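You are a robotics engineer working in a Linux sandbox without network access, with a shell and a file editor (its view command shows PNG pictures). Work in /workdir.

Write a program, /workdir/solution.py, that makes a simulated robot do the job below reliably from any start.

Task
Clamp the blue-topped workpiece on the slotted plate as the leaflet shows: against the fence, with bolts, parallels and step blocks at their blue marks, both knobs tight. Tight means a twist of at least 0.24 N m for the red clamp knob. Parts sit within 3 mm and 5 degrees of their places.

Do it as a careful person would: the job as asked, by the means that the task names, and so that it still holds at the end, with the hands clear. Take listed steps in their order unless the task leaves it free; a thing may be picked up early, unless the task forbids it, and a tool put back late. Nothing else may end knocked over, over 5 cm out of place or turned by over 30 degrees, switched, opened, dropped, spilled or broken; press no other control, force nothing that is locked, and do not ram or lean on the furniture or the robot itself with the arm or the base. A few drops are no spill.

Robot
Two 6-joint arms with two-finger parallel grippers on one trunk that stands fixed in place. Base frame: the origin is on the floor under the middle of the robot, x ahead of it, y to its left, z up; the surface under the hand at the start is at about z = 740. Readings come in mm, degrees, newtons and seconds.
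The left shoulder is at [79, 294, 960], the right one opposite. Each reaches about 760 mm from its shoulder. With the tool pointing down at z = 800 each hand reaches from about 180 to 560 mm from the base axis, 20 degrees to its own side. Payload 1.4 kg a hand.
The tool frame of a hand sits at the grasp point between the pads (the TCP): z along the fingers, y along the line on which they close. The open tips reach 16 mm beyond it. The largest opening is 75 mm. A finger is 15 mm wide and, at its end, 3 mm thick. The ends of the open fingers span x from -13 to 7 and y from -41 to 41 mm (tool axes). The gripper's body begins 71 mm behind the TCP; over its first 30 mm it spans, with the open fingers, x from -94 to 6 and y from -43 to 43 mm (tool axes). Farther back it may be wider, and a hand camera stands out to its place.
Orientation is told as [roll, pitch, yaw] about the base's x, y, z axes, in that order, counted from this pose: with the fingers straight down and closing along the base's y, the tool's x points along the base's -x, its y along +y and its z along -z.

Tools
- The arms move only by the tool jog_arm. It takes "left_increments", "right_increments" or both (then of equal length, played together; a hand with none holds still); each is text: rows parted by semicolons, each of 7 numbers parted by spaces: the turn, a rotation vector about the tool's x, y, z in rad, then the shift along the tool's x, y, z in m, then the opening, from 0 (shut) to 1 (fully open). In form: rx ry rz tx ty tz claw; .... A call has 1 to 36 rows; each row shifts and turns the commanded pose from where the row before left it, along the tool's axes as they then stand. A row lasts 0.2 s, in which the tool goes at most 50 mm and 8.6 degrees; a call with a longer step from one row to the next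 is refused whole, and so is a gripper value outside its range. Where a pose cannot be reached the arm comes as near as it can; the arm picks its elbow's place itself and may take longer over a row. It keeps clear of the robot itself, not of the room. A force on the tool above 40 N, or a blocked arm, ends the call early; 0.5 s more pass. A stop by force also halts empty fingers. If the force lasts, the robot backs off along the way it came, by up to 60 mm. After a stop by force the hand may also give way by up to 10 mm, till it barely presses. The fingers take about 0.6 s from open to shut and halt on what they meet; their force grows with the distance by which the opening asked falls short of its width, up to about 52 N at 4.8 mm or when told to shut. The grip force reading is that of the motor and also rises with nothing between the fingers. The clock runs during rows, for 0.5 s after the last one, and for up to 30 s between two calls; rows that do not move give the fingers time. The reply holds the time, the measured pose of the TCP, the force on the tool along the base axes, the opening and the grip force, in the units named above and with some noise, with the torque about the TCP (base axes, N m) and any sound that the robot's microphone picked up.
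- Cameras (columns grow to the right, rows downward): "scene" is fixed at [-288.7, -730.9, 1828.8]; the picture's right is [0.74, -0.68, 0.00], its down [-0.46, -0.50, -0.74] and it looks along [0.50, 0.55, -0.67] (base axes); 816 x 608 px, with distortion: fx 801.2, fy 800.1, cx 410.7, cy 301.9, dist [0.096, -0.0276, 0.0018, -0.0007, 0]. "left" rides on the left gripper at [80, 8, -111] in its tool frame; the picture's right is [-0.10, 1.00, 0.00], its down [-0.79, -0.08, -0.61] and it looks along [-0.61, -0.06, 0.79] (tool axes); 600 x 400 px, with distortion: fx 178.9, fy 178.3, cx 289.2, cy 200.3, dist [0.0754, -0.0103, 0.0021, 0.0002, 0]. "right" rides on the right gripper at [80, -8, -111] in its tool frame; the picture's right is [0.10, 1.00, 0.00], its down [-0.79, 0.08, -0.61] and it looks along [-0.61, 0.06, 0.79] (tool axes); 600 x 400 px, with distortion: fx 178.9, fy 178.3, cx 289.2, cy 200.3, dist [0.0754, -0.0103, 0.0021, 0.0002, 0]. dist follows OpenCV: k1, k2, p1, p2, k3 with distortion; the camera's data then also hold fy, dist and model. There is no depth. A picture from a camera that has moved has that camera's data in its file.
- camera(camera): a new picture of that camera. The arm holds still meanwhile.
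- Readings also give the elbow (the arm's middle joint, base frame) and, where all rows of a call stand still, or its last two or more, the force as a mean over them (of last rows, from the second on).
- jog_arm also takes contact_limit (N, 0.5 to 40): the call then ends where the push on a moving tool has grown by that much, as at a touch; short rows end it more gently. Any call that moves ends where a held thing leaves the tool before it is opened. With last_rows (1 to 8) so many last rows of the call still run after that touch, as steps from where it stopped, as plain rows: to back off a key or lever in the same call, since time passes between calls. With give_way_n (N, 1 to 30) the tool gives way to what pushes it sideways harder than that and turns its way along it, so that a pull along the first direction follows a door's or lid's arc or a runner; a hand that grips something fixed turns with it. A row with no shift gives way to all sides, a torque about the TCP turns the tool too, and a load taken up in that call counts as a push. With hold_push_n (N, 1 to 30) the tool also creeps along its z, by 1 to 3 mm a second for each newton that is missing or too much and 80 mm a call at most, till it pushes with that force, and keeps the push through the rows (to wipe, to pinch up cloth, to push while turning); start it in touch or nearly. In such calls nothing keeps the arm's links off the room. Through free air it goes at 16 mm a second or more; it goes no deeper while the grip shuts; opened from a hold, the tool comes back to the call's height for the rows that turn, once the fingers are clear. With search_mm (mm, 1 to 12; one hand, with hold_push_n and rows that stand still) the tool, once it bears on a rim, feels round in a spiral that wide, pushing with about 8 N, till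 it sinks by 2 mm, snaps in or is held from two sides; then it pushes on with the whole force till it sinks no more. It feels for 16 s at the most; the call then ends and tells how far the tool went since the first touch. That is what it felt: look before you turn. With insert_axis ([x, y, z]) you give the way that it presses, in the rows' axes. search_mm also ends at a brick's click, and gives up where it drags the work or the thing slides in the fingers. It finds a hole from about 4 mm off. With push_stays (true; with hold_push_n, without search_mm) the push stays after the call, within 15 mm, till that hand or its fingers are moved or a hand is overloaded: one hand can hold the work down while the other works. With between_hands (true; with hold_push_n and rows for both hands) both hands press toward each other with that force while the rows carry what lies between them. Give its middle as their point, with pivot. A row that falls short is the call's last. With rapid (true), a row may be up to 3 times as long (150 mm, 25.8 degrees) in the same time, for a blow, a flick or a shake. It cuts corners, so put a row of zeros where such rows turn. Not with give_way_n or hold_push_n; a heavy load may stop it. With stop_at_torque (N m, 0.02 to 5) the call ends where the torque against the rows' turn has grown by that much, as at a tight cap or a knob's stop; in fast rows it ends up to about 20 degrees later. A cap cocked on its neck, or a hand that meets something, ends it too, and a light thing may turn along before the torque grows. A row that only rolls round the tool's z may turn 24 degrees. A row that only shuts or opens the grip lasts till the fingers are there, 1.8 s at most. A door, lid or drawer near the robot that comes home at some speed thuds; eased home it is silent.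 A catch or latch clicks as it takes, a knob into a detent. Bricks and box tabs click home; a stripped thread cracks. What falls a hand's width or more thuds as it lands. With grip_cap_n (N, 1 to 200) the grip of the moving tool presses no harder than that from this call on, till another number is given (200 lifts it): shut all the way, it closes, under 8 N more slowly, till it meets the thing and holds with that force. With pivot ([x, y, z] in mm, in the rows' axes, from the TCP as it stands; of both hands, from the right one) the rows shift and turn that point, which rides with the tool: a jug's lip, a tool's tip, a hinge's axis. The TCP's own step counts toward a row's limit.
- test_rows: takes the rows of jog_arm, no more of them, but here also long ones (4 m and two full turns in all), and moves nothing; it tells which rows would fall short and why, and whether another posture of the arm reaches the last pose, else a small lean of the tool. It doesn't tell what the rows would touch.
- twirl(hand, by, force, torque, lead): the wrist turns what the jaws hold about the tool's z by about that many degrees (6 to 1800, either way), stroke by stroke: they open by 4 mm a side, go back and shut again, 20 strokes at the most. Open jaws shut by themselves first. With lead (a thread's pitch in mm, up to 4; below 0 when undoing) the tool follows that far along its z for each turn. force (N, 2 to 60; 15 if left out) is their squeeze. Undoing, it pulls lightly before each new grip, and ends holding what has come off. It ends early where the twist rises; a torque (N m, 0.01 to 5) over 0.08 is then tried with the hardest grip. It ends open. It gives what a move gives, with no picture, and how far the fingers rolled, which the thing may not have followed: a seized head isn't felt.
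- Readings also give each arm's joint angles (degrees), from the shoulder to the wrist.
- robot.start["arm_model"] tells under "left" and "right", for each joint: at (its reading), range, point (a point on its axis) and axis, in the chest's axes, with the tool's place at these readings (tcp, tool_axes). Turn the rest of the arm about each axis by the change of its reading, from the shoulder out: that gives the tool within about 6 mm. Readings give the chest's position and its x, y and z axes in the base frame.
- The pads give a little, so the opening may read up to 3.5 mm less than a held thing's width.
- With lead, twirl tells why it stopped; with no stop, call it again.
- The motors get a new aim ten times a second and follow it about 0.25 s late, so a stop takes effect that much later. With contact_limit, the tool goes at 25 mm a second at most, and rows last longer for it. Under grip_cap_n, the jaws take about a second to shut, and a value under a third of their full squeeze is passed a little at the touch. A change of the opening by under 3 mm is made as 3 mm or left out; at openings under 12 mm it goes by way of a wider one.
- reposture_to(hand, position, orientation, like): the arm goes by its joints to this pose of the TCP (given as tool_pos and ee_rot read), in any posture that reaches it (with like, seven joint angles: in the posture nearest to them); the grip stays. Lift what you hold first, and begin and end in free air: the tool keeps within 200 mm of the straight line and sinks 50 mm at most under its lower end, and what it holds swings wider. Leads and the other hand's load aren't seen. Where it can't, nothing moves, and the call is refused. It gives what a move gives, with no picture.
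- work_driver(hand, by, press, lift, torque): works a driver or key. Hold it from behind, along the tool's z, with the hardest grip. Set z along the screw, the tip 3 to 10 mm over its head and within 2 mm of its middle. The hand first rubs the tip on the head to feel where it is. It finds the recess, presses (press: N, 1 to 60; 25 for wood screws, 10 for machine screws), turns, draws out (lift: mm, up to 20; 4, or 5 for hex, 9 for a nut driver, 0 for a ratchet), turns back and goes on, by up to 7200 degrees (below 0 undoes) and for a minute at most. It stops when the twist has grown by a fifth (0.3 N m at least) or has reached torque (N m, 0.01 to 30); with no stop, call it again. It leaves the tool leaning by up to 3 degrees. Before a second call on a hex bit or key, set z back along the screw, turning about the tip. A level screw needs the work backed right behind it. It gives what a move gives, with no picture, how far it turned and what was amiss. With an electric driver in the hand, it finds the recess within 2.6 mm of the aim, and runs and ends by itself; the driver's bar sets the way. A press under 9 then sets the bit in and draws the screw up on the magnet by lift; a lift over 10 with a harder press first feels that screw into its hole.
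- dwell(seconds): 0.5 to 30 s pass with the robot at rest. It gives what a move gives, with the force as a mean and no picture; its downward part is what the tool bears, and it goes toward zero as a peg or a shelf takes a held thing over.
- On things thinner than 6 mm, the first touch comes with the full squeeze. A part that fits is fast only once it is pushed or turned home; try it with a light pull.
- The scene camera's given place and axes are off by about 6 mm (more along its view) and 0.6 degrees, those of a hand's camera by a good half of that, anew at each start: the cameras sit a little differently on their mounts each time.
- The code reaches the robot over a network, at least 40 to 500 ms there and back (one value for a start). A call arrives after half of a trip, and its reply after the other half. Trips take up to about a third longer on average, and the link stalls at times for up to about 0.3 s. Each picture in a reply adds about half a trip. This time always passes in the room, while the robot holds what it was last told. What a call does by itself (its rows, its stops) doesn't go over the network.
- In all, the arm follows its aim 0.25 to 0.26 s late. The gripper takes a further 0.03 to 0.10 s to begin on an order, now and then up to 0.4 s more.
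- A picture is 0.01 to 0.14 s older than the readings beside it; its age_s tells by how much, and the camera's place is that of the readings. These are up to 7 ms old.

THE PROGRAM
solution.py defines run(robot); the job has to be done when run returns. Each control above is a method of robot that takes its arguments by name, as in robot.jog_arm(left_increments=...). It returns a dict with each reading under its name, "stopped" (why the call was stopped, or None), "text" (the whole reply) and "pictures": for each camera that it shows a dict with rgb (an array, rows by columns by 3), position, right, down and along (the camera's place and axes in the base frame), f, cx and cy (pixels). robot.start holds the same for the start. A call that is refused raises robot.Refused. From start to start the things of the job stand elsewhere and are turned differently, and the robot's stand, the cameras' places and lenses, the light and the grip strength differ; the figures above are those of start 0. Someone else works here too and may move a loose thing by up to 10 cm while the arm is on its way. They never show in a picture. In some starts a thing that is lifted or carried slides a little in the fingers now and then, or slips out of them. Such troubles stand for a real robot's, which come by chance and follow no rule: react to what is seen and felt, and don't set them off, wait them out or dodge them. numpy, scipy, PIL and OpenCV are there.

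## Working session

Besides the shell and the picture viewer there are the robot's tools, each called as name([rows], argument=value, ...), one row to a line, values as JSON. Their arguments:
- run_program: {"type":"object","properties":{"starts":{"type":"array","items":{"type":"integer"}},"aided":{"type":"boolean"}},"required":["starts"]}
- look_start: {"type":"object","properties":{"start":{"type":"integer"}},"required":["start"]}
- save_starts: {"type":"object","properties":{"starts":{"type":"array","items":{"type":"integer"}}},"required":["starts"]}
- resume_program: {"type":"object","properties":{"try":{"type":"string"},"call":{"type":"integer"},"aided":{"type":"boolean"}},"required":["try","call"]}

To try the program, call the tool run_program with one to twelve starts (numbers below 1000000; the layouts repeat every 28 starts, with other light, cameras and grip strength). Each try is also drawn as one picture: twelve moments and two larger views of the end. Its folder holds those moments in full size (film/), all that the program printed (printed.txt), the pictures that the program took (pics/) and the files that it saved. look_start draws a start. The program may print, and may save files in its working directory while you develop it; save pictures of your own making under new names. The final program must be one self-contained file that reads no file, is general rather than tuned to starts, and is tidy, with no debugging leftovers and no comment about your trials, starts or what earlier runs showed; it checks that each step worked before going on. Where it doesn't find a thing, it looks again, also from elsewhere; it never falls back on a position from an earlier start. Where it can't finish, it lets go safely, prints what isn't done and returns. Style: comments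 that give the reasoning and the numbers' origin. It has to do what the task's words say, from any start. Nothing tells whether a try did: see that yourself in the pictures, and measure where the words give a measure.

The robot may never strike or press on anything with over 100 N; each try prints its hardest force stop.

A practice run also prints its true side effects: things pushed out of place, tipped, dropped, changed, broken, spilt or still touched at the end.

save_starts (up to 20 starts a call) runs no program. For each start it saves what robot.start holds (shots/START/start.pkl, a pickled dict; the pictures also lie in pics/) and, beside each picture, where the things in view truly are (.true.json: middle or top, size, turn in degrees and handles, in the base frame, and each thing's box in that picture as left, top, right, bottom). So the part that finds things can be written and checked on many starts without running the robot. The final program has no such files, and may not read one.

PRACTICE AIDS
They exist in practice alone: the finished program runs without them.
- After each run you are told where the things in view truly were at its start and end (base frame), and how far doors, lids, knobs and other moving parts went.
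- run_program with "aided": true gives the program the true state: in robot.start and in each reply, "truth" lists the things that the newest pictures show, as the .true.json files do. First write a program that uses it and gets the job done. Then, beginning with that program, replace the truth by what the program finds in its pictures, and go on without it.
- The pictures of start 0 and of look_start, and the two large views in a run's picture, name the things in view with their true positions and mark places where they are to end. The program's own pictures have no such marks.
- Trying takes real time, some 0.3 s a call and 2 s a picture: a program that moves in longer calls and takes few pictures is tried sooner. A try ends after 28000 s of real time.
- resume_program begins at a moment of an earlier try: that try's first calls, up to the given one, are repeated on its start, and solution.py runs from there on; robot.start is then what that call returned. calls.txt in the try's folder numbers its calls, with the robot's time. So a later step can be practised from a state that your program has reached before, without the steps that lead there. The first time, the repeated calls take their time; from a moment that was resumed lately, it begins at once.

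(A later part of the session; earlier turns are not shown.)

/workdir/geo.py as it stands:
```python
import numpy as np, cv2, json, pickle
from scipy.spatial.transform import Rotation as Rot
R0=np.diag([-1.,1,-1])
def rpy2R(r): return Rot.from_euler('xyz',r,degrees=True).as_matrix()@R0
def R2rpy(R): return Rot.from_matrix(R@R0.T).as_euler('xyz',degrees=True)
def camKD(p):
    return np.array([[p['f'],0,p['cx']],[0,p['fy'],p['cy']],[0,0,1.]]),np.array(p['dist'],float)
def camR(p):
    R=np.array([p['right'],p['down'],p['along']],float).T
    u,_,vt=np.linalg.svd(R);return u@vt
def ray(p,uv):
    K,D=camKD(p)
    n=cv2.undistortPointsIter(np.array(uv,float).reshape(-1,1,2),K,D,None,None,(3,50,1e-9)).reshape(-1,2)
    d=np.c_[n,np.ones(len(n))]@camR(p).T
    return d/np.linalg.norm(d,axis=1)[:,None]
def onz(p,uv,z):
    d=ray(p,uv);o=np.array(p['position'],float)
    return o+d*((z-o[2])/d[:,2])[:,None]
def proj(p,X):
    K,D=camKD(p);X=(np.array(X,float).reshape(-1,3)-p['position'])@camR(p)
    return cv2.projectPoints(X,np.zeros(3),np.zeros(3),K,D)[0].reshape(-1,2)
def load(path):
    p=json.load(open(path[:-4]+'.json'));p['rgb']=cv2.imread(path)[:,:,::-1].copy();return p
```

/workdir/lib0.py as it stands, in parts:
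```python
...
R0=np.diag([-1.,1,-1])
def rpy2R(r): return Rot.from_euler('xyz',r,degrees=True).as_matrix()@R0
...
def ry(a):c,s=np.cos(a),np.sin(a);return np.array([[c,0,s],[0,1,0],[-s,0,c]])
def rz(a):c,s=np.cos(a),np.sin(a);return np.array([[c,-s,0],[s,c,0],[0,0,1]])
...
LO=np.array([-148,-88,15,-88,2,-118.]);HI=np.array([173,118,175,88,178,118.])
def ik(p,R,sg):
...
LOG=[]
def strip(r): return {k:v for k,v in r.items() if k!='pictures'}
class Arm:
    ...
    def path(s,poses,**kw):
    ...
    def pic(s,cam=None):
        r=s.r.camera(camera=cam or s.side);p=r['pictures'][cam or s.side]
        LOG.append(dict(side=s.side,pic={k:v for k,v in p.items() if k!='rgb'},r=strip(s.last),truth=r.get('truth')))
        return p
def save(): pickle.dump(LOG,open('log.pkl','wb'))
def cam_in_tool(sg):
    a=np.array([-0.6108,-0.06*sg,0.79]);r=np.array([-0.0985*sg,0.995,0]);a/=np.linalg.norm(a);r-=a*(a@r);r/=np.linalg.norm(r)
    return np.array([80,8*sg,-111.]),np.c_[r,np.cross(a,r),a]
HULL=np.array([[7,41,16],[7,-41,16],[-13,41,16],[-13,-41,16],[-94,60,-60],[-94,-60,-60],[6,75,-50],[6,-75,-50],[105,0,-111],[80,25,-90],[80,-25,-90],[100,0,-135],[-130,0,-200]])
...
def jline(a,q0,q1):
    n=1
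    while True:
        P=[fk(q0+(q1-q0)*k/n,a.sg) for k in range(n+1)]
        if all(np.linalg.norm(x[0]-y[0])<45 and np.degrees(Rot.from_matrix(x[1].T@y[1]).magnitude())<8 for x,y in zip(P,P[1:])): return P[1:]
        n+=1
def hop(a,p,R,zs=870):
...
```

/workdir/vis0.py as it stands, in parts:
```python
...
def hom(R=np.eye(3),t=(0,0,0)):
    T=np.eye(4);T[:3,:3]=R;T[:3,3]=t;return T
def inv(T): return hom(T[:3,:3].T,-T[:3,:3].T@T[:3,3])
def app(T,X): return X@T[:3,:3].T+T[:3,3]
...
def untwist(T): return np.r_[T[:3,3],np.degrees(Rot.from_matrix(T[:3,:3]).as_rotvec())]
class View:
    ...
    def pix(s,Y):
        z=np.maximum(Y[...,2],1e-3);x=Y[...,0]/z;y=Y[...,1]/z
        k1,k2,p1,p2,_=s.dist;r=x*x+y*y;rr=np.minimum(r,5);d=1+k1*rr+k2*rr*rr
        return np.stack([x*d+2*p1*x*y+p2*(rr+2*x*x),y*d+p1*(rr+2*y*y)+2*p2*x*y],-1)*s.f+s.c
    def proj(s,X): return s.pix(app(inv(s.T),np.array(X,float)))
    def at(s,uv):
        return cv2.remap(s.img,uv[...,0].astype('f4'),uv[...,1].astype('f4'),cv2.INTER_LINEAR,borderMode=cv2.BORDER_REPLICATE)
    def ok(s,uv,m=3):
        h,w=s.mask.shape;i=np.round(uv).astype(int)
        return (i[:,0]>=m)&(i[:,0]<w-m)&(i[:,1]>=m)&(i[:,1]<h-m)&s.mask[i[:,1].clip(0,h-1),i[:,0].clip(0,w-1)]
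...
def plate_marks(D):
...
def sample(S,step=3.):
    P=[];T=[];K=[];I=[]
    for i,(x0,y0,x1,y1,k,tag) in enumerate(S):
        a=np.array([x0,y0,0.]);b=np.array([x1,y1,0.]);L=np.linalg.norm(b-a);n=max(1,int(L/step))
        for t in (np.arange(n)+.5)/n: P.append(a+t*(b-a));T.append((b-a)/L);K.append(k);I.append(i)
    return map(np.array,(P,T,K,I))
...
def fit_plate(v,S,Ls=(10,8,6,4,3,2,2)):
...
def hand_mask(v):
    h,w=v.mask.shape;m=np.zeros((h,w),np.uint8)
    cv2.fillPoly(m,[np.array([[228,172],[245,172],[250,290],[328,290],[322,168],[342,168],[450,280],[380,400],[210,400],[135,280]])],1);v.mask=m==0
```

View /workdir/tmp/m1.png

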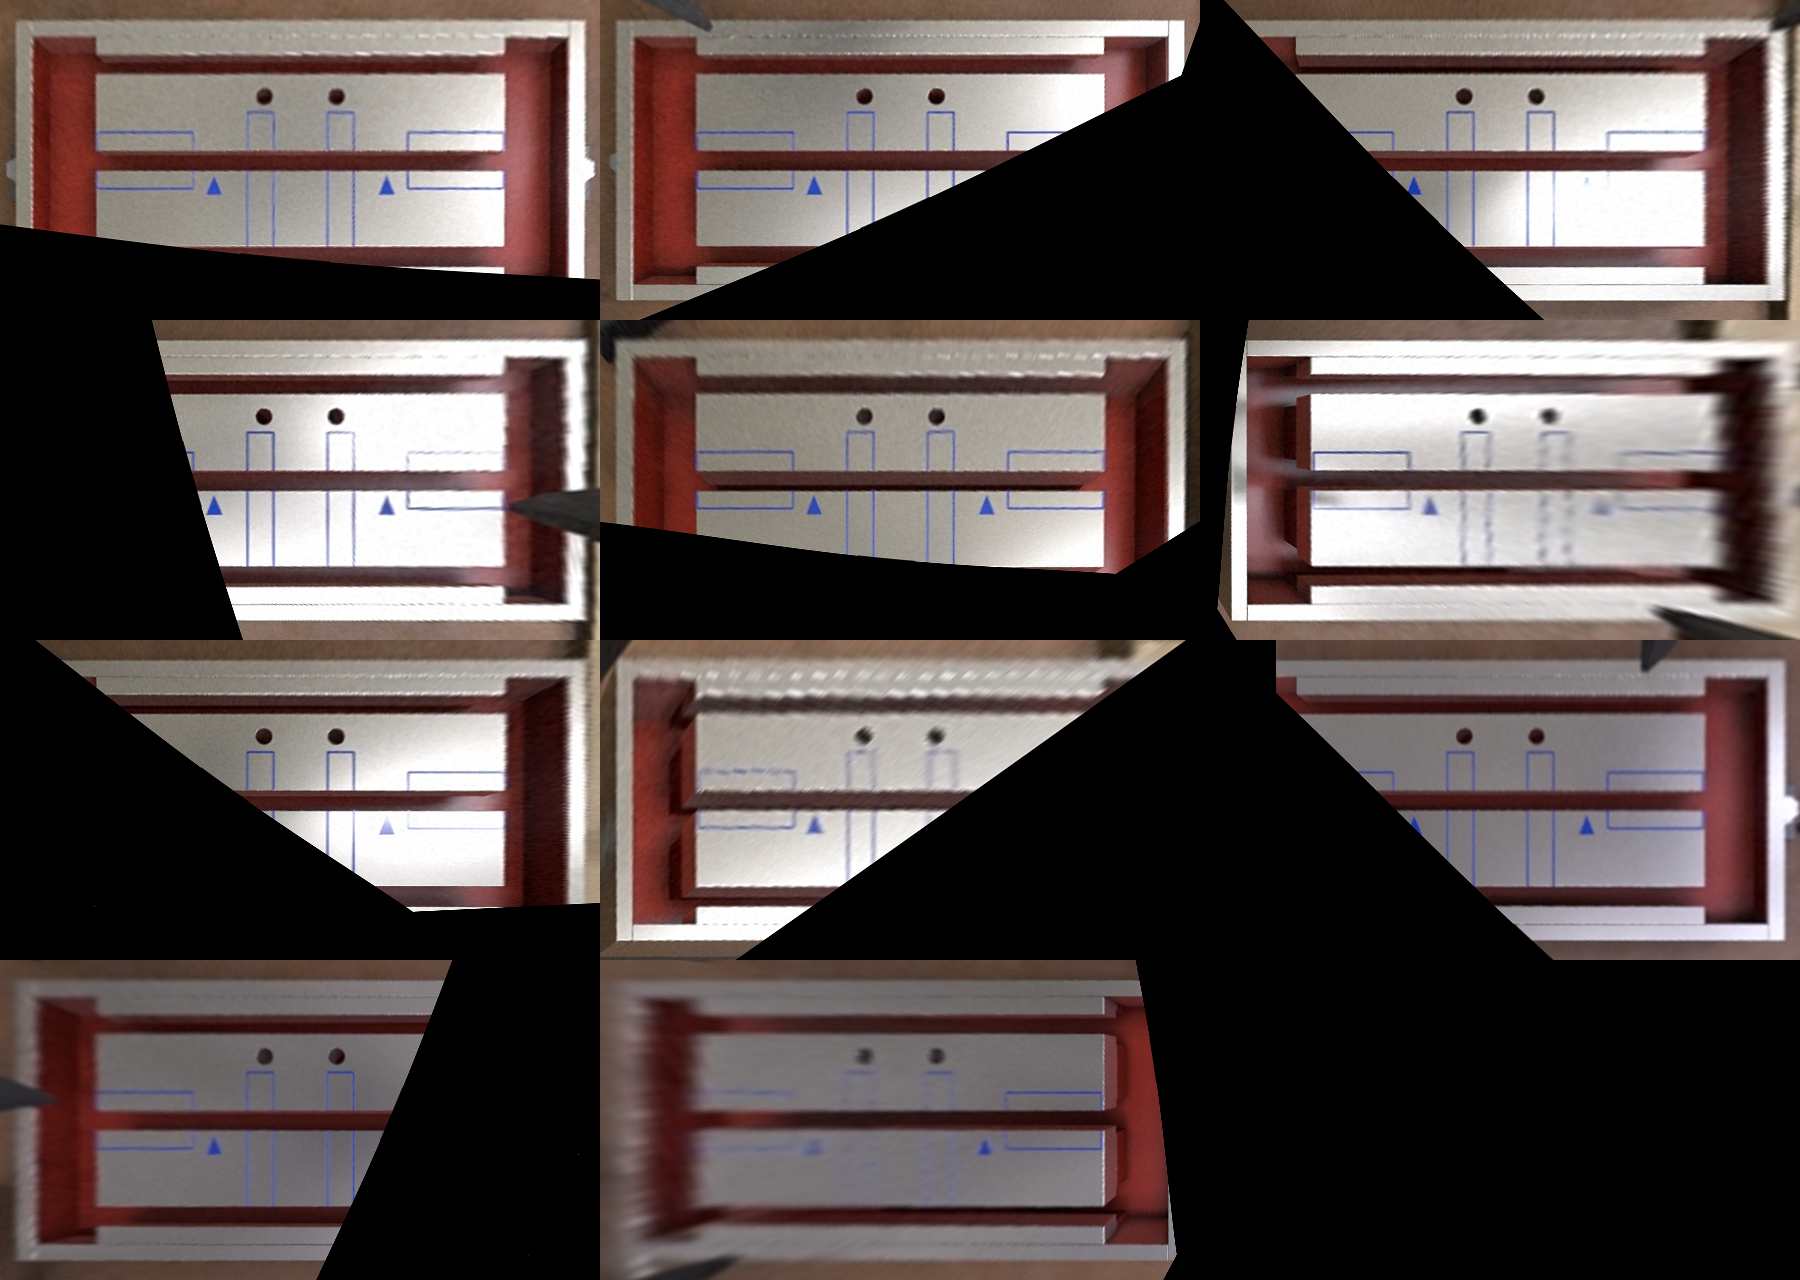

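```bash
cd /workdir; sed -i 's/^D=dict.*/D=dict(slot=9.6,land=102,pitch=48,X=62,Y=134,OX=70,OY=142,par=20,pw=6.5,pt=24.0,bi=53.6,bw=14,tri=43,t0=7.5,t1=17,tw=4,hx=32,hy=18,hr=4.1)/' vis0.py
cat >> vis0.py <<'E'
def rz4(a): c,s=np.cos(np.radians(a)),np.sin(np.radians(a));return hom(np.array([[c,-s,0],[s,c,0],[0,0,1]]))
def find_plate(v,S):
    k=2.5;x,y=np.meshgrid(np.arange(200,720,k),np.arange(-380,380,k),indexing='ij')
    X=np.stack([x,y,0*x+768],-1);uv=v.proj(X);c=v.at(uv);ok=v.ok(uv.reshape(-1,2)).reshape(x.shape)
    red=((c[...,0]-c[...,1])/(c[...,0]+c[...,1]+20)).astype('f4');red=np.where(ok,red-np.median(red[ok]),0).clip(-.15,.15).astype('f4')
    best=[]
    for a in range(-24,25,4):
        px,py=np.meshgrid(np.arange(-130,130.1,k),np.arange(-170,170.1,k),indexing='ij');Q=np.abs(app(rz4(-a),np.stack([px,py,0*px],-1)))
        t=np.where((Q[...,0]<70)&(Q[...,1]<142),-1.,0);t[(Q[...,0]<62)&(Q[...,1]<134)&((Q[...,1]>102)|(Q[...,0]<4.8)|(abs(Q[...,0]-48)<4.8))]=1.5
        m=cv2.matchTemplate(red,t.astype('f4'),cv2.TM_CCORR);i,j=np.unravel_index(m.argmax(),m.shape)
        best.append((m[i,j],hom(t=[x[i,0]+130,y[0,j]+170,768])@rz4(a)))
    best.sort(key=lambda b:-b[0]);T0=v.T.copy();out=None
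    for sc,W in best[:4]:
        v.T=inv(W)@T0;F=fit_plate(v,S)
        if out is None or F['W'].sum()>out[0]: out=(F['W'].sum(),v.T,F)
    v.T=out[1];return T0@inv(v.T),out[2]
E
python3 - <<'E'
from vis0 import *
np.set_printoptions(precision=1,suppress=True,linewidth=200)
S=plate_marks(D)
for s in range(28):
  o=[]
  for c in ('left','right','scene'):
    v=View(load(f'shots/{s}/pics/000_{c}.png'))
    if c!='scene':hand_mask(v)
    try:
        W,F=find_plate(v,S);n=(F['W']>.3).sum()
        o.append(f'{c[0]} {n} {untwist(W)}' if n>300 else f'{c[0]} ({n})')
    except Exception as e: o.append('x')
  print(s,' | '.join(o))
E
```

```text
0 l 667 [399.6  29.4 777.4  -1.3  -0.7   0. ] | r 688 [380.3  49.9 782.7   1.7   2.1   1.4] | s 308 [402.4  31.5 773.4  -0.2  -0.1  -0.5]
1 l 721 [450.3  78.7 782.4  -1.9   0.2  -0.1] | r 724 [471.7  75.7 766.9  -0.6  -1.4  -1.9] | s 915 [457.8  99.  772.9   0.2   0.    0.1]
2 l 687 [518.4  70.6 790.2  -0.3  -3.2   7. ] | r 843 [432.2  52.9 767.5   1.4   3.5   1. ] | s 912 [451.1  43.6 773.3   0.    0.3  -0.2]
3 l 688 [396.9  -1.1 755.1   1.3   1.5   0.5] | r 374 [411.7   0.5 781.6   2.7  -2.4  -2.8] | s 323 [406.6  -7.  778.9   0.3  -0.3  -0.2]
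4 l 765 [448.  112.7 776.2  -0.1  -2.1   5.6] | r 694 [419.2  89.2 780.    1.2  -0.2  -2.2] | s 874 [392.3  86.  771.1  -0.    0.6   0.1]
5 l 662 [492.1 -27.9 782.5  -3.4   2.2   0.4] | r 369 [508.4   1.  802.5   2.8  -4.7  -0.2] | s 1028 [501.  -16.8 775.2  -0.6  -0.6  -0.1]
6 l 573 [491.  -58.2 786.2  -0.2  -2.9  -1.3] | r 405 [500.6 -52.8 780.    0.3  -2.2   2.1] | s 889 [498.4 -62.7 764.4   0.1   0.3   0.2]
7 l 699 [403.9 -12.  767.9   0.9  -1.   -1.2] | r 693 [393.2 -11.  776.    0.7   1.6  -1.3] | s 869 [397.3   2.3 769.5   0.   -0.1   0.4]
8 l 514 [481.6  98.1 774.   -1.9   1.2   4.9] | r 547 [443.7  84.4 757.9  -0.2   3.   -0.1] | s 939 [442.7  87.8 783.8  -0.3  -0.2  -0.1]
9 l 397 [514.   34.1 788.3  -3.7  -3.    4.2] | r 699 [517.3  19.4 756.3  -2.4  -2.7  -0.9] | s 926 [509.6  35.1 781.9  -0.1  -0.3  -0.3]
10 l 608 [443.4 115.  755.    3.7  -1.3  -0.3] | r 578 [455.  107.2 785.9   3.2  -2.2  -0.8] | s 803 [450.2  85.4 770.9  -0.5  -0.3  -0.2]
11 l 468 [405.1  45.6 771.9   1.   -0.5   0.1] | r 568 [415.4  43.8 777.9   1.8   1.9  -2.1] | s 324 [393.3  56.8 769.8   0.5  -0.4   0.5]
12 l 717 [496.8 -61.  768.9  -0.4   0.5  -0.4] | r 474 [482.  -52.8 761.6  -1.1   1.5   4. ] | s 920 [493.2 -59.5 770.7  -0.   -0.   -0.2]
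13 l 727 [412.9 -50.7 768.    0.8  -2.1   0.4] | r 531 [382.1 -68.9 767.5  -1.2   4.9  -0.1] | s 995 [396.2 -73.2 763.3  -0.3   0.   -0.5]
14 l 636 [399.9  -6.  763.7  -0.9   1.7   3.7] | r 801 [386.6  -9.6 767.6   0.3   3.    1.2] | s 360 [418.2  -1.9 784.6   0.2  -0.5  -0.1]
15 l 692 [450.  -10.9 772.   -0.6   0.3   0.4] | r 824 [466.  -17.5 764.8   0.1   1.4  -2.7] | s 319 [444.8   3.  776.5   0.5  -0.2   0. ]
16 l 795 [496.7 -14.1 768.7  -0.4   1.9   0.1] | r 385 [497.1 -16.9 764.3   0.2   0.7  -0.8] | s 867 [494.4 -11.8 768.3  -0.1   0.3   0.3]
17 l 600 [477.7  13.7 769.1   1.3  -1.2   4. ] | r 774 [426.1  -2.3 765.2  -0.    1.5   2.7] | s 979 [456.6 -11.7 769.8  -0.3   0.1  -0.2]
18 l 476 [ 438.3 -115.   764.8   -0.8    4.3   -0.1] | r 627 [449.6 -97.8 788.6   2.2   0.2   0.2] | s 377 [ 460.7 -118.8  769.    -0.2   -0.2   -0.6]
19 l 450 [432.8 -19.7 761.4  -1.7   3.3  -0.7] | r 833 [402.2 -12.8 738.2  -2.8   3.2   3.4] | s 608 [454.5 -12.3 777.5  -0.6  -0.3  -0.3]
20 l 465 [369.  -95.4 751.4   2.1  -3.1   0.7] | r 715 [ 354.2 -115.4  776.4   -0.6   -0.4   -2.5] | s 1011 [ 343.8 -108.9  774.1    0.2    0.3   -0.2]
21 l 731 [513.6 -63.3 773.6  -1.3   1.4   1.9] | r 377 [500.8 -59.4 775.6  -1.1  -2.4   1.5] | s 635 [498.4 -59.1 761.8   0.2   0.3   0.1]
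22 l 654 [379.6 -61.3 763.3  -0.1   4.3  -2.2] | r 700 [406.5 -41.5 776.2   1.5  -3.4   3.2] | s 650 [396.7 -59.2 776.7  -0.2   1.2  -0.3]
23 l 727 [ 442.7 -115.4  770.3   -0.8    2.8    0.4] | r 594 [ 442.4 -117.1  762.9   -1.2    2.3   -0.5] | s 766 [ 449.7 -112.1  768.9    0.4    0.3    0. ]
24 l 751 [416.5 -24.7 783.2  -1.7  -3.8   1.4] | r 708 [390.2 -23.  765.   -1.8   2.5  -0.1] | s 867 [396.2 -11.  789.3   0.6  -0.4   0.2]
25 l 438 [495.  -72.3 772.2  -1.6   0.5  -1.7] | r 387 [491.5 -55.6 777.9   2.3   1.   -0.1] | s 483 [498.1 -66.4 755.6  -0.2   0.1   0.2]
26 l 916 [348.1 -28.9 783.9  -2.9  -1.5  -0.5] | r 882 [338.1  -7.3 782.4   1.3   2.1  -1.6] | s 710 [357.    2.2 771.3   0.7  -0.3   0.5]
27 l 523 [ 401.  -120.   785.6   -1.3   -1.9    1.1] | r 592 [ 411.5 -116.   768.    -0.2   -0.4   -3.9] | s 635 [415.4 -94.4 784.5   0.8  -0.2  -0.1]
```

```bash
cd /workdir
(cat lib0.py; sed '/^from geo/d' vis0.py; cat <<'E'
def camR(p):
    u,_,vt=np.linalg.svd(np.array([p['right'],p['down'],p['along']],float).T);return u@vt
def run(robot):
    rng=np.random.default_rng(1);S=plate_marks(D);P,*_=sample(S,10)
    arms=[Arm(robot,'left'),Arm(robot,'right')]
    v=View(robot.start['pictures']['scene']);W,F=find_plate(v,S);print(untwist(W))
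    C=np.r_[W[:2,3],771]
    for a in arms: hop(a,np.array([280,430*a.sg,960.]),R0)
    for a in arms:
        v=View(robot.start['pictures'][a.side]);hand_mask(v);c,Rc=cam_in_tool(a.sg)
        n=0
        while n<45:
            p=C+[rng.uniform(-200,120),rng.uniform(-80,300)*a.sg,rng.uniform(70,200)]
            az=np.arctan2(p[1]-300*a.sg,p[0]-60)
            R=rz(az+rng.uniform(-.8,.8))@ry(-np.radians(rng.choice([0,rng.uniform(0,55)])))@R0@rz(np.radians(rng.uniform(-110,110)))
            q=ik(p,R,a.sg)
            if q is None or q[2]<25 or (q<LO+5).any() or (q>HI-5).any(): continue
            H=p+HULL@R.T
            if H[:,2].min()<(815 if H[:,1].min()>C[1]-150 else 865) or (H[:,0]-(H[:,2]-740)*.59).max()>C[0]+160 or H[:,0].min()<200: continue
            v.T=hom(R@Rc,p+R@c);Y=app(inv(v.T),P+C)
            if (v.ok(v.pix(Y))&(Y[:,2]>30)).mean()<.6: continue
            hop(a,p,R,zs=865)
            a.pic();n+=1
            if n%3==0:
                q2=q+rng.choice([-1,1],6)*[2,2.5,2.5,2.5,2.5,2.5]*[1,.6,.6,1,1,1]
                q2[1]=q[1]-2.5
                a.path(jline(a,q,q2)+jline(a,q2,q));a.pic()
        hop(a,np.array([450,420*a.sg,1100.]),rpy2R([0,-75,0]))
        for g in (1,.66,.33,0.1,0):
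            a.g=g;a.path([(a.p,a.R)]*4);a.pic();LOG[-1]['name']='finger'
        a.g=1;hop(a,np.array([280,430*a.sg,960.]),R0)
    LOG.append(dict(start=strip(robot.start)))
    save()
E
) > solution.py
```

```text
(no output)
```

run_program(starts=[2,13], aided=true)

```text
start 2: the program ran to its end; ended at 389 s after 266 calls; force stops 0; side effects: none; picture: runs/007_start2/film.png
truly, at the start (base frame, mm): stop fence middle [494.0, -191.0, 769.0], turned -97.0 degrees; blue-topped workpiece middle [299.0, 210.0, 750.0], turned -100.0 degrees; slot bolt middle [567.0, -158.0, 787.0], turned -74.0 degrees; short parallel middle [378.0, 260.0, 748.0], turned -23.0 degrees; tall step block middle [597.0, 235.0, 762.0], turned -172.0 degrees; strap clamp middle [489.0, 231.0, 745.0], turned 179.0 degrees; thick washer middle [422.0, -198.0, 759.0], turned -74.0 degrees; slot bolt middle [585.0, -223.0, 787.0], turned -74.0 degrees; short parallel middle [483.0, 313.0, 748.0], turned 91.0 degrees; tall step block middle [649.0, 330.0, 762.0], turned -121.0 degrees; strap clamp middle [570.0, 319.0, 745.0], turned -136.0 degrees; thick washer middle [440.0, -264.0, 759.0], turned -74.0 degrees; red clamp knob middle [339.0, -68.0, 750.0], turned 119.0 degrees; red clamp knob middle [386.0, -243.0, 758.0], turned 121.0 degrees; short gib strip middle [323.0, -486.0, 751.0], turned 0.0 degrees; long gib strip middle [373.0, -498.0, 751.0], turned 0.0 degrees
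truly, at the end (base frame, mm): stop fence middle [494.0, -191.0, 769.0], turned -97.0 degrees; blue-topped workpiece middle [299.0, 210.0, 750.0], turned -100.0 degrees; slot bolt middle [567.0, -158.0, 787.0], turned -74.0 degrees; short parallel middle [378.0, 260.0, 748.0], turned -23.0 degrees; tall step block middle [597.0, 235.0, 762.0], turned -172.0 degrees; strap clamp middle [489.0, 231.0, 745.0], turned 179.0 degrees; thick washer middle [422.0, -198.0, 759.0], turned -74.0 degrees; slot bolt middle [585.0, -223.0, 787.0], turned -74.0 degrees; short parallel middle [483.0, 313.0, 748.0], turned 91.0 degrees; tall step block middle [649.0, 330.0, 762.0], turned -121.0 degrees; strap clamp middle [570.0, 319.0, 745.0], turned -136.0 degrees; thick washer middle [440.0, -264.0, 759.0], turned -74.0 degrees; red clamp knob middle [339.0, -68.0, 750.0], turned 119.0 degrees; red clamp knob middle [386.0, -243.0, 758.0], turned 121.0 degrees; short gib strip middle [323.0, -486.0, 751.0], turned 0.0 degrees; long gib strip middle [373.0, -498.0, 751.0], turned 0.0 degrees
 955.] [0. 0. 1.] e [ 5.19  0.4  -1.29] dq [ 0.12  0.99 -1.16 -0.06  0.44  0.16] F [6.5, 2.3, 1.9] w 75.1  313.9
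 r [ 359. -122.  908.] [-0. -0. 65.] e [ 2.08 -2.46  5.67] dq [-0.55 -0.87 -0.16  0.22 -0.01  0.15] F [-0.7, -0.8, 1.0] w 75.1  317.0
 r [330.  72. 938.] [ 14. -21.  35.] e [-1.24 -7.16  1.88] dq [-0.3  -1.27  1.37  0.23  0.35 -0.47] F [-5.7, -7.2, -2.3] w 75.1  321.4
 r [ 431. -107.  955.] [ 26. -22. -24.] e [-0.91  3.36 -1.11] dq [ 0.35  0.65 -0.71  0.58 -0.43 -0.54] F [5.1, 2.8, 1.0] w 75.1  324.1
 r [424. -41. 946.] [  8. -19. -25.] e [-1.88 -2.84  2.82] dq [-0.38 -1.5   1.74 -1.03 -0.66 -0.65] F [-3.1, -2.8, -2.3] w 75.1  326.0
 r [ 463. -135.  886.] [ 0. -0. 29.] e [-2.29  0.34  4.06] dq [ 0.29 -1.48  1.67 -0.74  0.45  0.4 ] F [-1.1, 0.3, 0.3] w 75.1  330.8
 r [415.  37. 872.] [38. -9. -0.] e [ 3.05 -1.93  8.17] dq [-0.23 -1.16  0.01  0.2   0.43 -0.52] F [1.9, 0.6, 2.7] w 75.1  333.7
 r [419. -26. 930.] [-7. -9. 88.] e [-0.89 -0.82  3.08] dq [-0.15 -0.68  0.39 -0.07 -0.35  0.28] F [-3.1, -2.3, -1.8] w 75.1  337.8
 r [327. -19. 901.] [  0.   0. -12.] e [ 1.02  0.54 -2.79] dq [-0.23  0.55 -0.14 -0.27 -0.52 -0.44] F [2.7, 0.0, 0.3] w 75.1  343.9
 r [379. -48. 919.] [-0.  0. -2.] e [-3.98  0.46  2.6 ] dq [ 0.18 -1.05  1.18 -0.28 -0.38  0.4 ] F [-8.5, -5.3, -1.9] w 75.1  345.5
 r [ 556. -103.  930.] [ -9. -26.  37.] e [-3.77  2.57  4.06] dq [ 0.23 -0.05 -1.    1.53 -0.54  0.2 ] F [0.8, 0.0, 0.7] w 75.1  348.1
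 r [320.  -0. 914.] [ 0.  0. 52.] e [ 3.29 -2.03 -2.76] dq [-0.25  0.27  0.19 -0.4   0.6  -0.4 ] F [7.5, 7.7, 1.3] w 75.1  352.5
 r [492.  50. 855.] [ 24. -28. -47.] e [-4.94  1.45  6.88] dq [ 0.22 -1.41  0.89  0.2  -0.8  -0.31] F [1.2, 0.8, 2.4] w 75.1  356.6
 r [397. -84. 888.] [  1. -31.  -9.] e [ 1.25 -1.17 -0.85] dq [-0.2   0.19 -0.04 -0.11  0.09 -0.02] F [5.3, 6.3, 0.1] w 75.1  359.1
 r [409.  36. 900.] [-15. -12.  65.] e [ 1.88 -4.04  4.8 ] dq [-0.36 -1.14  1.   -0.42  0.42  0.25] F [-2.7, -1.5, -0.2] w 75.1  364.0
 r [ 460. -179.  923.] [-21.   1. 108.] e [ 0.52  1.21 -1.25] dq [ 0.19  0.65 -0.69  0.51  0.18  0.33] F [5.4, 3.7, 0.6] w 75.1  366.5
 r [328. -85. 956.] [ 0.  0. 93.] e [ 2.17 -4.68 -0.51] dq [-0.56 -0.86  1.31 -0.91  0.39 -0.83] F [-0.5, -2.6, -2.4] w 75.1  368.6
 r [ 450. -420. 1100.] [ -0. -75.   0.] e [ 1.4 -0.4 -1.5] dq [ 0.09  0.73 -0.99  1.27 -0.05 -0.74] F [1.1, 0.6, 0.0] w 75.1  375.0
 r [ 280. -430.  960.] [0. 0. 0.] e [-0.9  1.  -0.9] dq [-0.25 -0.4   0.58 -0.36 -0.54  0.05] F [-0.9, 0.5, -1.4] w 75.1  388.8

start 13: the program ran to its end; ended at 398 s after 266 calls; force stops 0; side effects: none; picture: runs/007_start13/film.png
truly, at the start (base frame, mm): stop fence middle [462.0, -245.0, 767.0], turned -6.0 degrees; blue-topped workpiece middle [265.0, 211.0, 750.0], turned -73.0 degrees; slot bolt middle [532.0, -243.0, 787.0], turned -85.0 degrees; short parallel middle [382.0, 161.0, 748.0], turned -40.0 degrees; tall step block middle [531.0, -21.0, 762.0], turned -160.0 degrees; strap clamp middle [449.0, 145.0, 745.0], turned 93.0 degrees; thick washer middle [383.0, -257.0, 759.0], turned -85.0 degrees; slot bolt middle [538.0, -311.0, 787.0], turned -85.0 degrees; short parallel middle [354.0, 230.0, 748.0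], turned -64.0 degrees; tall step block middle [545.0, 240.0, 762.0], turned -87.0 degrees; strap clamp middle [604.0, 216.0, 745.0], turned -73.0 degrees; thick washer middle [389.0, -324.0, 759.0], turned -85.0 degrees; red clamp knob middle [230.0, -239.0, 750.0], turned -121.0 degrees; red clamp knob middle [269.0, -401.0, 750.0], turned 75.0 degrees; clamping kit board middle [426.0, -287.0, 752.0], turned -85.0 degrees; knurled bowl nut middle [285.0, 615.0, 755.0], turned 0.0 degrees
truly, at the end (base frame, mm): stop fence middle [462.0, -245.0, 767.0], turned -6.0 degrees; blue-topped workpiece middle [265.0, 211.0, 750.0], turned -73.0 degrees; slot bolt middle [532.0, -243.0, 787.0], turned -85.0 degrees; short parallel middle [382.0, 161.0, 748.0], turned -40.0 degrees; tall step block middle [531.0, -21.0, 762.0], turned -160.0 degrees; strap clamp middle [449.0, 145.0, 745.0], turned 93.0 degrees; thick washer middle [383.0, -257.0, 759.0], turned -85.0 degrees; slot bolt middle [538.0, -311.0, 787.0], turned -85.0 degrees; short parallel middle [354.0, 230.0, 748.0], turned -64.0 degrees; tall step block middle [545.0, 240.0, 762.0], turned -87.0 degrees; strap clamp middle [604.0, 216.0, 745.0], turned -73.0 degrees; thick washer middle [389.0, -324.0, 759.0], turned -85.0 degrees; red clamp knob middle [230.0, -239.0, 750.0], turned -121.0 degrees; red clamp knob middle [269.0, -401.0, 750.0], turned 75.0 degrees; bearing cap middle [330.0, -455.0, 746.0], turned 0.0 degrees; short gib strip middle [273.0, -586.0, 751.0], turned 0.0 degrees
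 [322. -55. 949.] [  5. -12.  59.] e [ 1.13 -1.56  0.3 ] dq [-0.28 -0.43  0.51 -0.52  0.27  0.89] F [-2.6, -2.9, -0.9] w 75.0  314.3
 r [302. -73. 951.] [-0. -0. 40.] e [ 0.86 -0.95  1.23] dq [-0.41 -0.33  0.13 -0.13 -0.49 -0.45] F [-5.4, -6.2, -2.5] w 75.0  316.3
 r [502. -85. 932.] [-42. -16. 108.] e [ 0.31  1.41 -3.42] dq [ 0.22  0.91 -1.04  1.04  0.33  0.55] F [3.3, 2.2, 0.5] w 75.0  321.4
 r [ 438. -266.  895.] [  0.  -0. -13.] e [-0.28  1.93  1.29] dq [ 0.21 -0.35  0.23 -0.16 -0.23 -0.19] F [-5.9, -0.5, -1.2] w 75.0  325.9
 r [ 309. -101.  842.] [  6.  -4. -58.] e [3.34 2.02 6.13] dq [-0.21 -0.62 -0.69  0.38 -0.37 -0.38] F [-1.2, -0.5, 1.5] w 75.0  328.6
 r [376. -93. 906.] [  0.   0. -31.] e [-2.16 -0.97  0.62] dq [ 0.01 -0.95  1.27 -0.68  0.02  0.31] F [-5.7, -3.3, -1.1] w 75.0  332.5
 r [493. -55. 956.] [ 32.  -8. -78.] e [-0.21 -1.1  -5.47] dq [-0.29  0.68 -0.15  0.29 -0.54 -0.36] F [6.8, 2.8, 2.2] w 75.0  335.3
 r [328. -76. 964.] [-0.  0.  9.] e [ 1.06 -2.71  1.3 ] dq [-0.35 -0.52  0.39 -0.13  0.36  0.54] F [-4.2, -3.2, -2.8] w 75.0  339.0
 r [363. -18. 863.] [  6. -39.  17.] e [3.21 2.09 8.62] dq [-0.39 -0.79 -0.81  0.69 -0.6   0.42] F [0.8, 0.0, 3.2] w 75.0  343.3
 r [408. -77. 866.] [ 0.  0. 78.] e [1.41 1.2  6.95] dq [ 0.08 -0.74 -0.43  0.33  0.2   0.26] F [-3.7, -1.7, 0.4] w 75.0  347.0
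 r [ 355. -349.  948.] [-0. -0.  2.] e [ 4.76 -1.61 -2.23] dq [ 0.09  1.15 -0.97 -0.14  0.31 -0.63] F [2.9, -0.8, 0.2] w 75.0  350.4
 r [431. -21. 859.] [-0. -5.  9.] e [2.3  1.26 9.62] dq [-0.24 -0.73 -0.88  0.59 -0.63 -0.25] F [0.8, 0.2, 3.1] w 75.0  355.4
 r [383. -84. 945.] [ 32.  -0. -55.] e [ 1.77  0.03 -0.68] dq [-0.12  0.76 -0.9   0.65 -0.06 -0.54] F [4.3, 3.1, 2.5] w 75.0  358.6
 r [371. -27. 894.] [ 0.  0. 54.] e [ 0.4  -1.29  2.4 ] dq [-0.37 -0.69  0.57 -0.31 -0.39  0.4 ] F [-8.6, -7.8, -3.9] w 75.0  362.9
 r [353. -59. 874.] [ 12. -24.  13.] e [1.39 0.67 2.26] dq [ 0.02  0.15 -0.8   0.73  0.05 -0.4 ] F [2.2, 2.5, 2.1] w 75.0  367.5
 r [395. -13. 850.] [ 25.   2. -72.] e [1.45 0.39 6.32] dq [-0.22 -0.72 -0.35  0.51 -0.34 -0.29] F [1.4, 0.2, 1.5] w 75.0  371.6
 r [ 346. -311.  893.] [ 0.  0. 79.] e [ 3.11  0.49 -0.97] dq [ 0.1   0.66 -0.52 -0.3   0.16  0.5 ] F [1.2, 1.0, -0.8] w 75.0  377.3
 r [ 450. -420. 1100.] [  0. -75.  -0.] e [ 1.2  0.2 -1.7] dq [ 0.3   0.47 -0.56  0.81  0.41 -0.45] F [4.6, -3.6, 4.4] w 75.0  383.6
 r [ 280. -430.  960.] [0. 0. 0.] e [-1.8  1.3 -1.1] dq [-0.16 -0.29  0.57 -0.15 -0.27  0.44] F [-4.8, 1.2, -3.0] w 75.0  397.5
```

```bash
cd /workdir; cat > cal1.py <<'E'
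from vis0 import *
import lib0,pickle,glob,sys,re
np.set_printoptions(precision=2,suppress=True,linewidth=200)
S=plate_marks(D)
for run in sys.argv[1:]:
    LOG=pickle.load(open(f'runs/{run}/log.pkl','rb'))
    files=sorted(f for f in glob.glob(f'runs/{run}/pics/*.png') if not f.split('/')[-1].startswith('000'))
    out=[];k=0;names={};qprev={};sgn={'left':np.zeros(6),'right':np.zeros(6)}
    for e in LOG:
        if 'poses' in e:
            sg=1 if e['side']=='left' else -1
            e['qc']=[lib0.ik(p,R,sg) for p,R in e['poses']];last=e
        if 'pic' not in e: continue
        f=files[k];k+=1
        for t in e['truth'] or []: names[t['name']]=t
        if e.get('name')=='finger': out.append(dict(f=f,finger=True,side=e['side'],r=e['r']));continue
        v=View(load(f));hand_mask(v);W,F=find_plate(v,S)
        out.append(dict(f=f,side=e['side'],T=v.T,read=v.read,n=(F['W']>.3).sum(),H=F['H'],r=e['r'],qc=last['qc'],W=W))
    pickle.dump(out,open(f'tmp/cal_{run}.pkl','wb'))
    print([int(o['n']) for o in out if 'n' in o]);print([(n,t['centre'],t['size']) for n,t in names.items() if 'plate' in n or 'board' in n],list(names))
E
python3 cal1.py 007_start2 007_start13
```

```text
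[372, 619, 240, 250, 820, 641, 898, 877, 848, 310, 519, 529, 227, 804, 870, 875, 576, 746, 577, 588, 622, 810, 507, 282, 792, 410, 649, 425, 830, 306, 280, 273, 732, 892, 758, 854, 833, 245, 270, 698, 278, 619, 232, 229, 815, 939, 268, 295, 599, 648, 243, 235, 924, 261, 770, 779, 334, 835, 953, 955, 434, 604, 908, 926, 738, 815, 621, 645, 828, 682, 835, 846, 733, 797, 941, 920, 547, 827, 609, 497, 832, 854, 876, 906, 681, 814, 815, 792, 887, 961, 887, 868, 833, 745, 812, 830, 635, 866, 831, 840, 889, 607, 843, 865, 695, 850, 864, 857, 656, 801, 622, 589, 785, 623, 908, 887, 791, 793, 692, 660]
[('clamping kit board', [470.0, -220.0, 752.0], [124.0, 300.0, 24.0])] ['stop fence', 'blue-topped workpiece', 'slot bolt', 'short parallel', 'tall step block', 'strap clamp', 'thick washer', 'red clamp knob', 'short gib strip', 'long gib strip', 'clamping kit board', 'red sealing washer', 'float bowl', 'bearing cap', 'milling setup leaflet']
[771, 709, 790, 791, 876, 884, 518, 471, 825, 541, 704, 702, 673, 747, 327, 330, 737, 942, 692, 740, 550, 614, 602, 610, 784, 769, 726, 730, 397, 602, 644, 684, 196, 895, 574, 601, 869, 762, 705, 659, 785, 644, 712, 690, 417, 710, 578, 599, 748, 627, 870, 913, 617, 699, 608, 574, 561, 657, 803, 782, 778, 596, 601, 587, 730, 654, 422, 390, 492, 527, 547, 582, 519, 590, 497, 468, 439, 500, 525, 503, 529, 656, 321, 357, 524, 543, 569, 552, 577, 690, 685, 704, 579, 573, 654, 671, 757, 571, 509, 509, 582, 474, 579, 585, 661, 511, 521, 524, 86, 566, 581, 544, 611, 621, 582, 582, 752, 428, 400, 395]
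[('clamping kit board', [426.0, -287.0, 752.0], [124.0, 300.0, 24.0]), ('carburetor parts board', [215.0, 615.0, 752.0], [200.0, 100.0, 24.0])] ['stop fence', 'blue-topped workpiece', 'slot bolt', 'short parallel', 'tall step block', 'strap clamp', 'thick washer', 'red clamp knob', 'bearing cap', 'short gib strip', 'clamping kit board', 'milling setup leaflet', 'knurled bowl nut', 'red sealing washer', 'carburetor parts board', 'float bowl']
```

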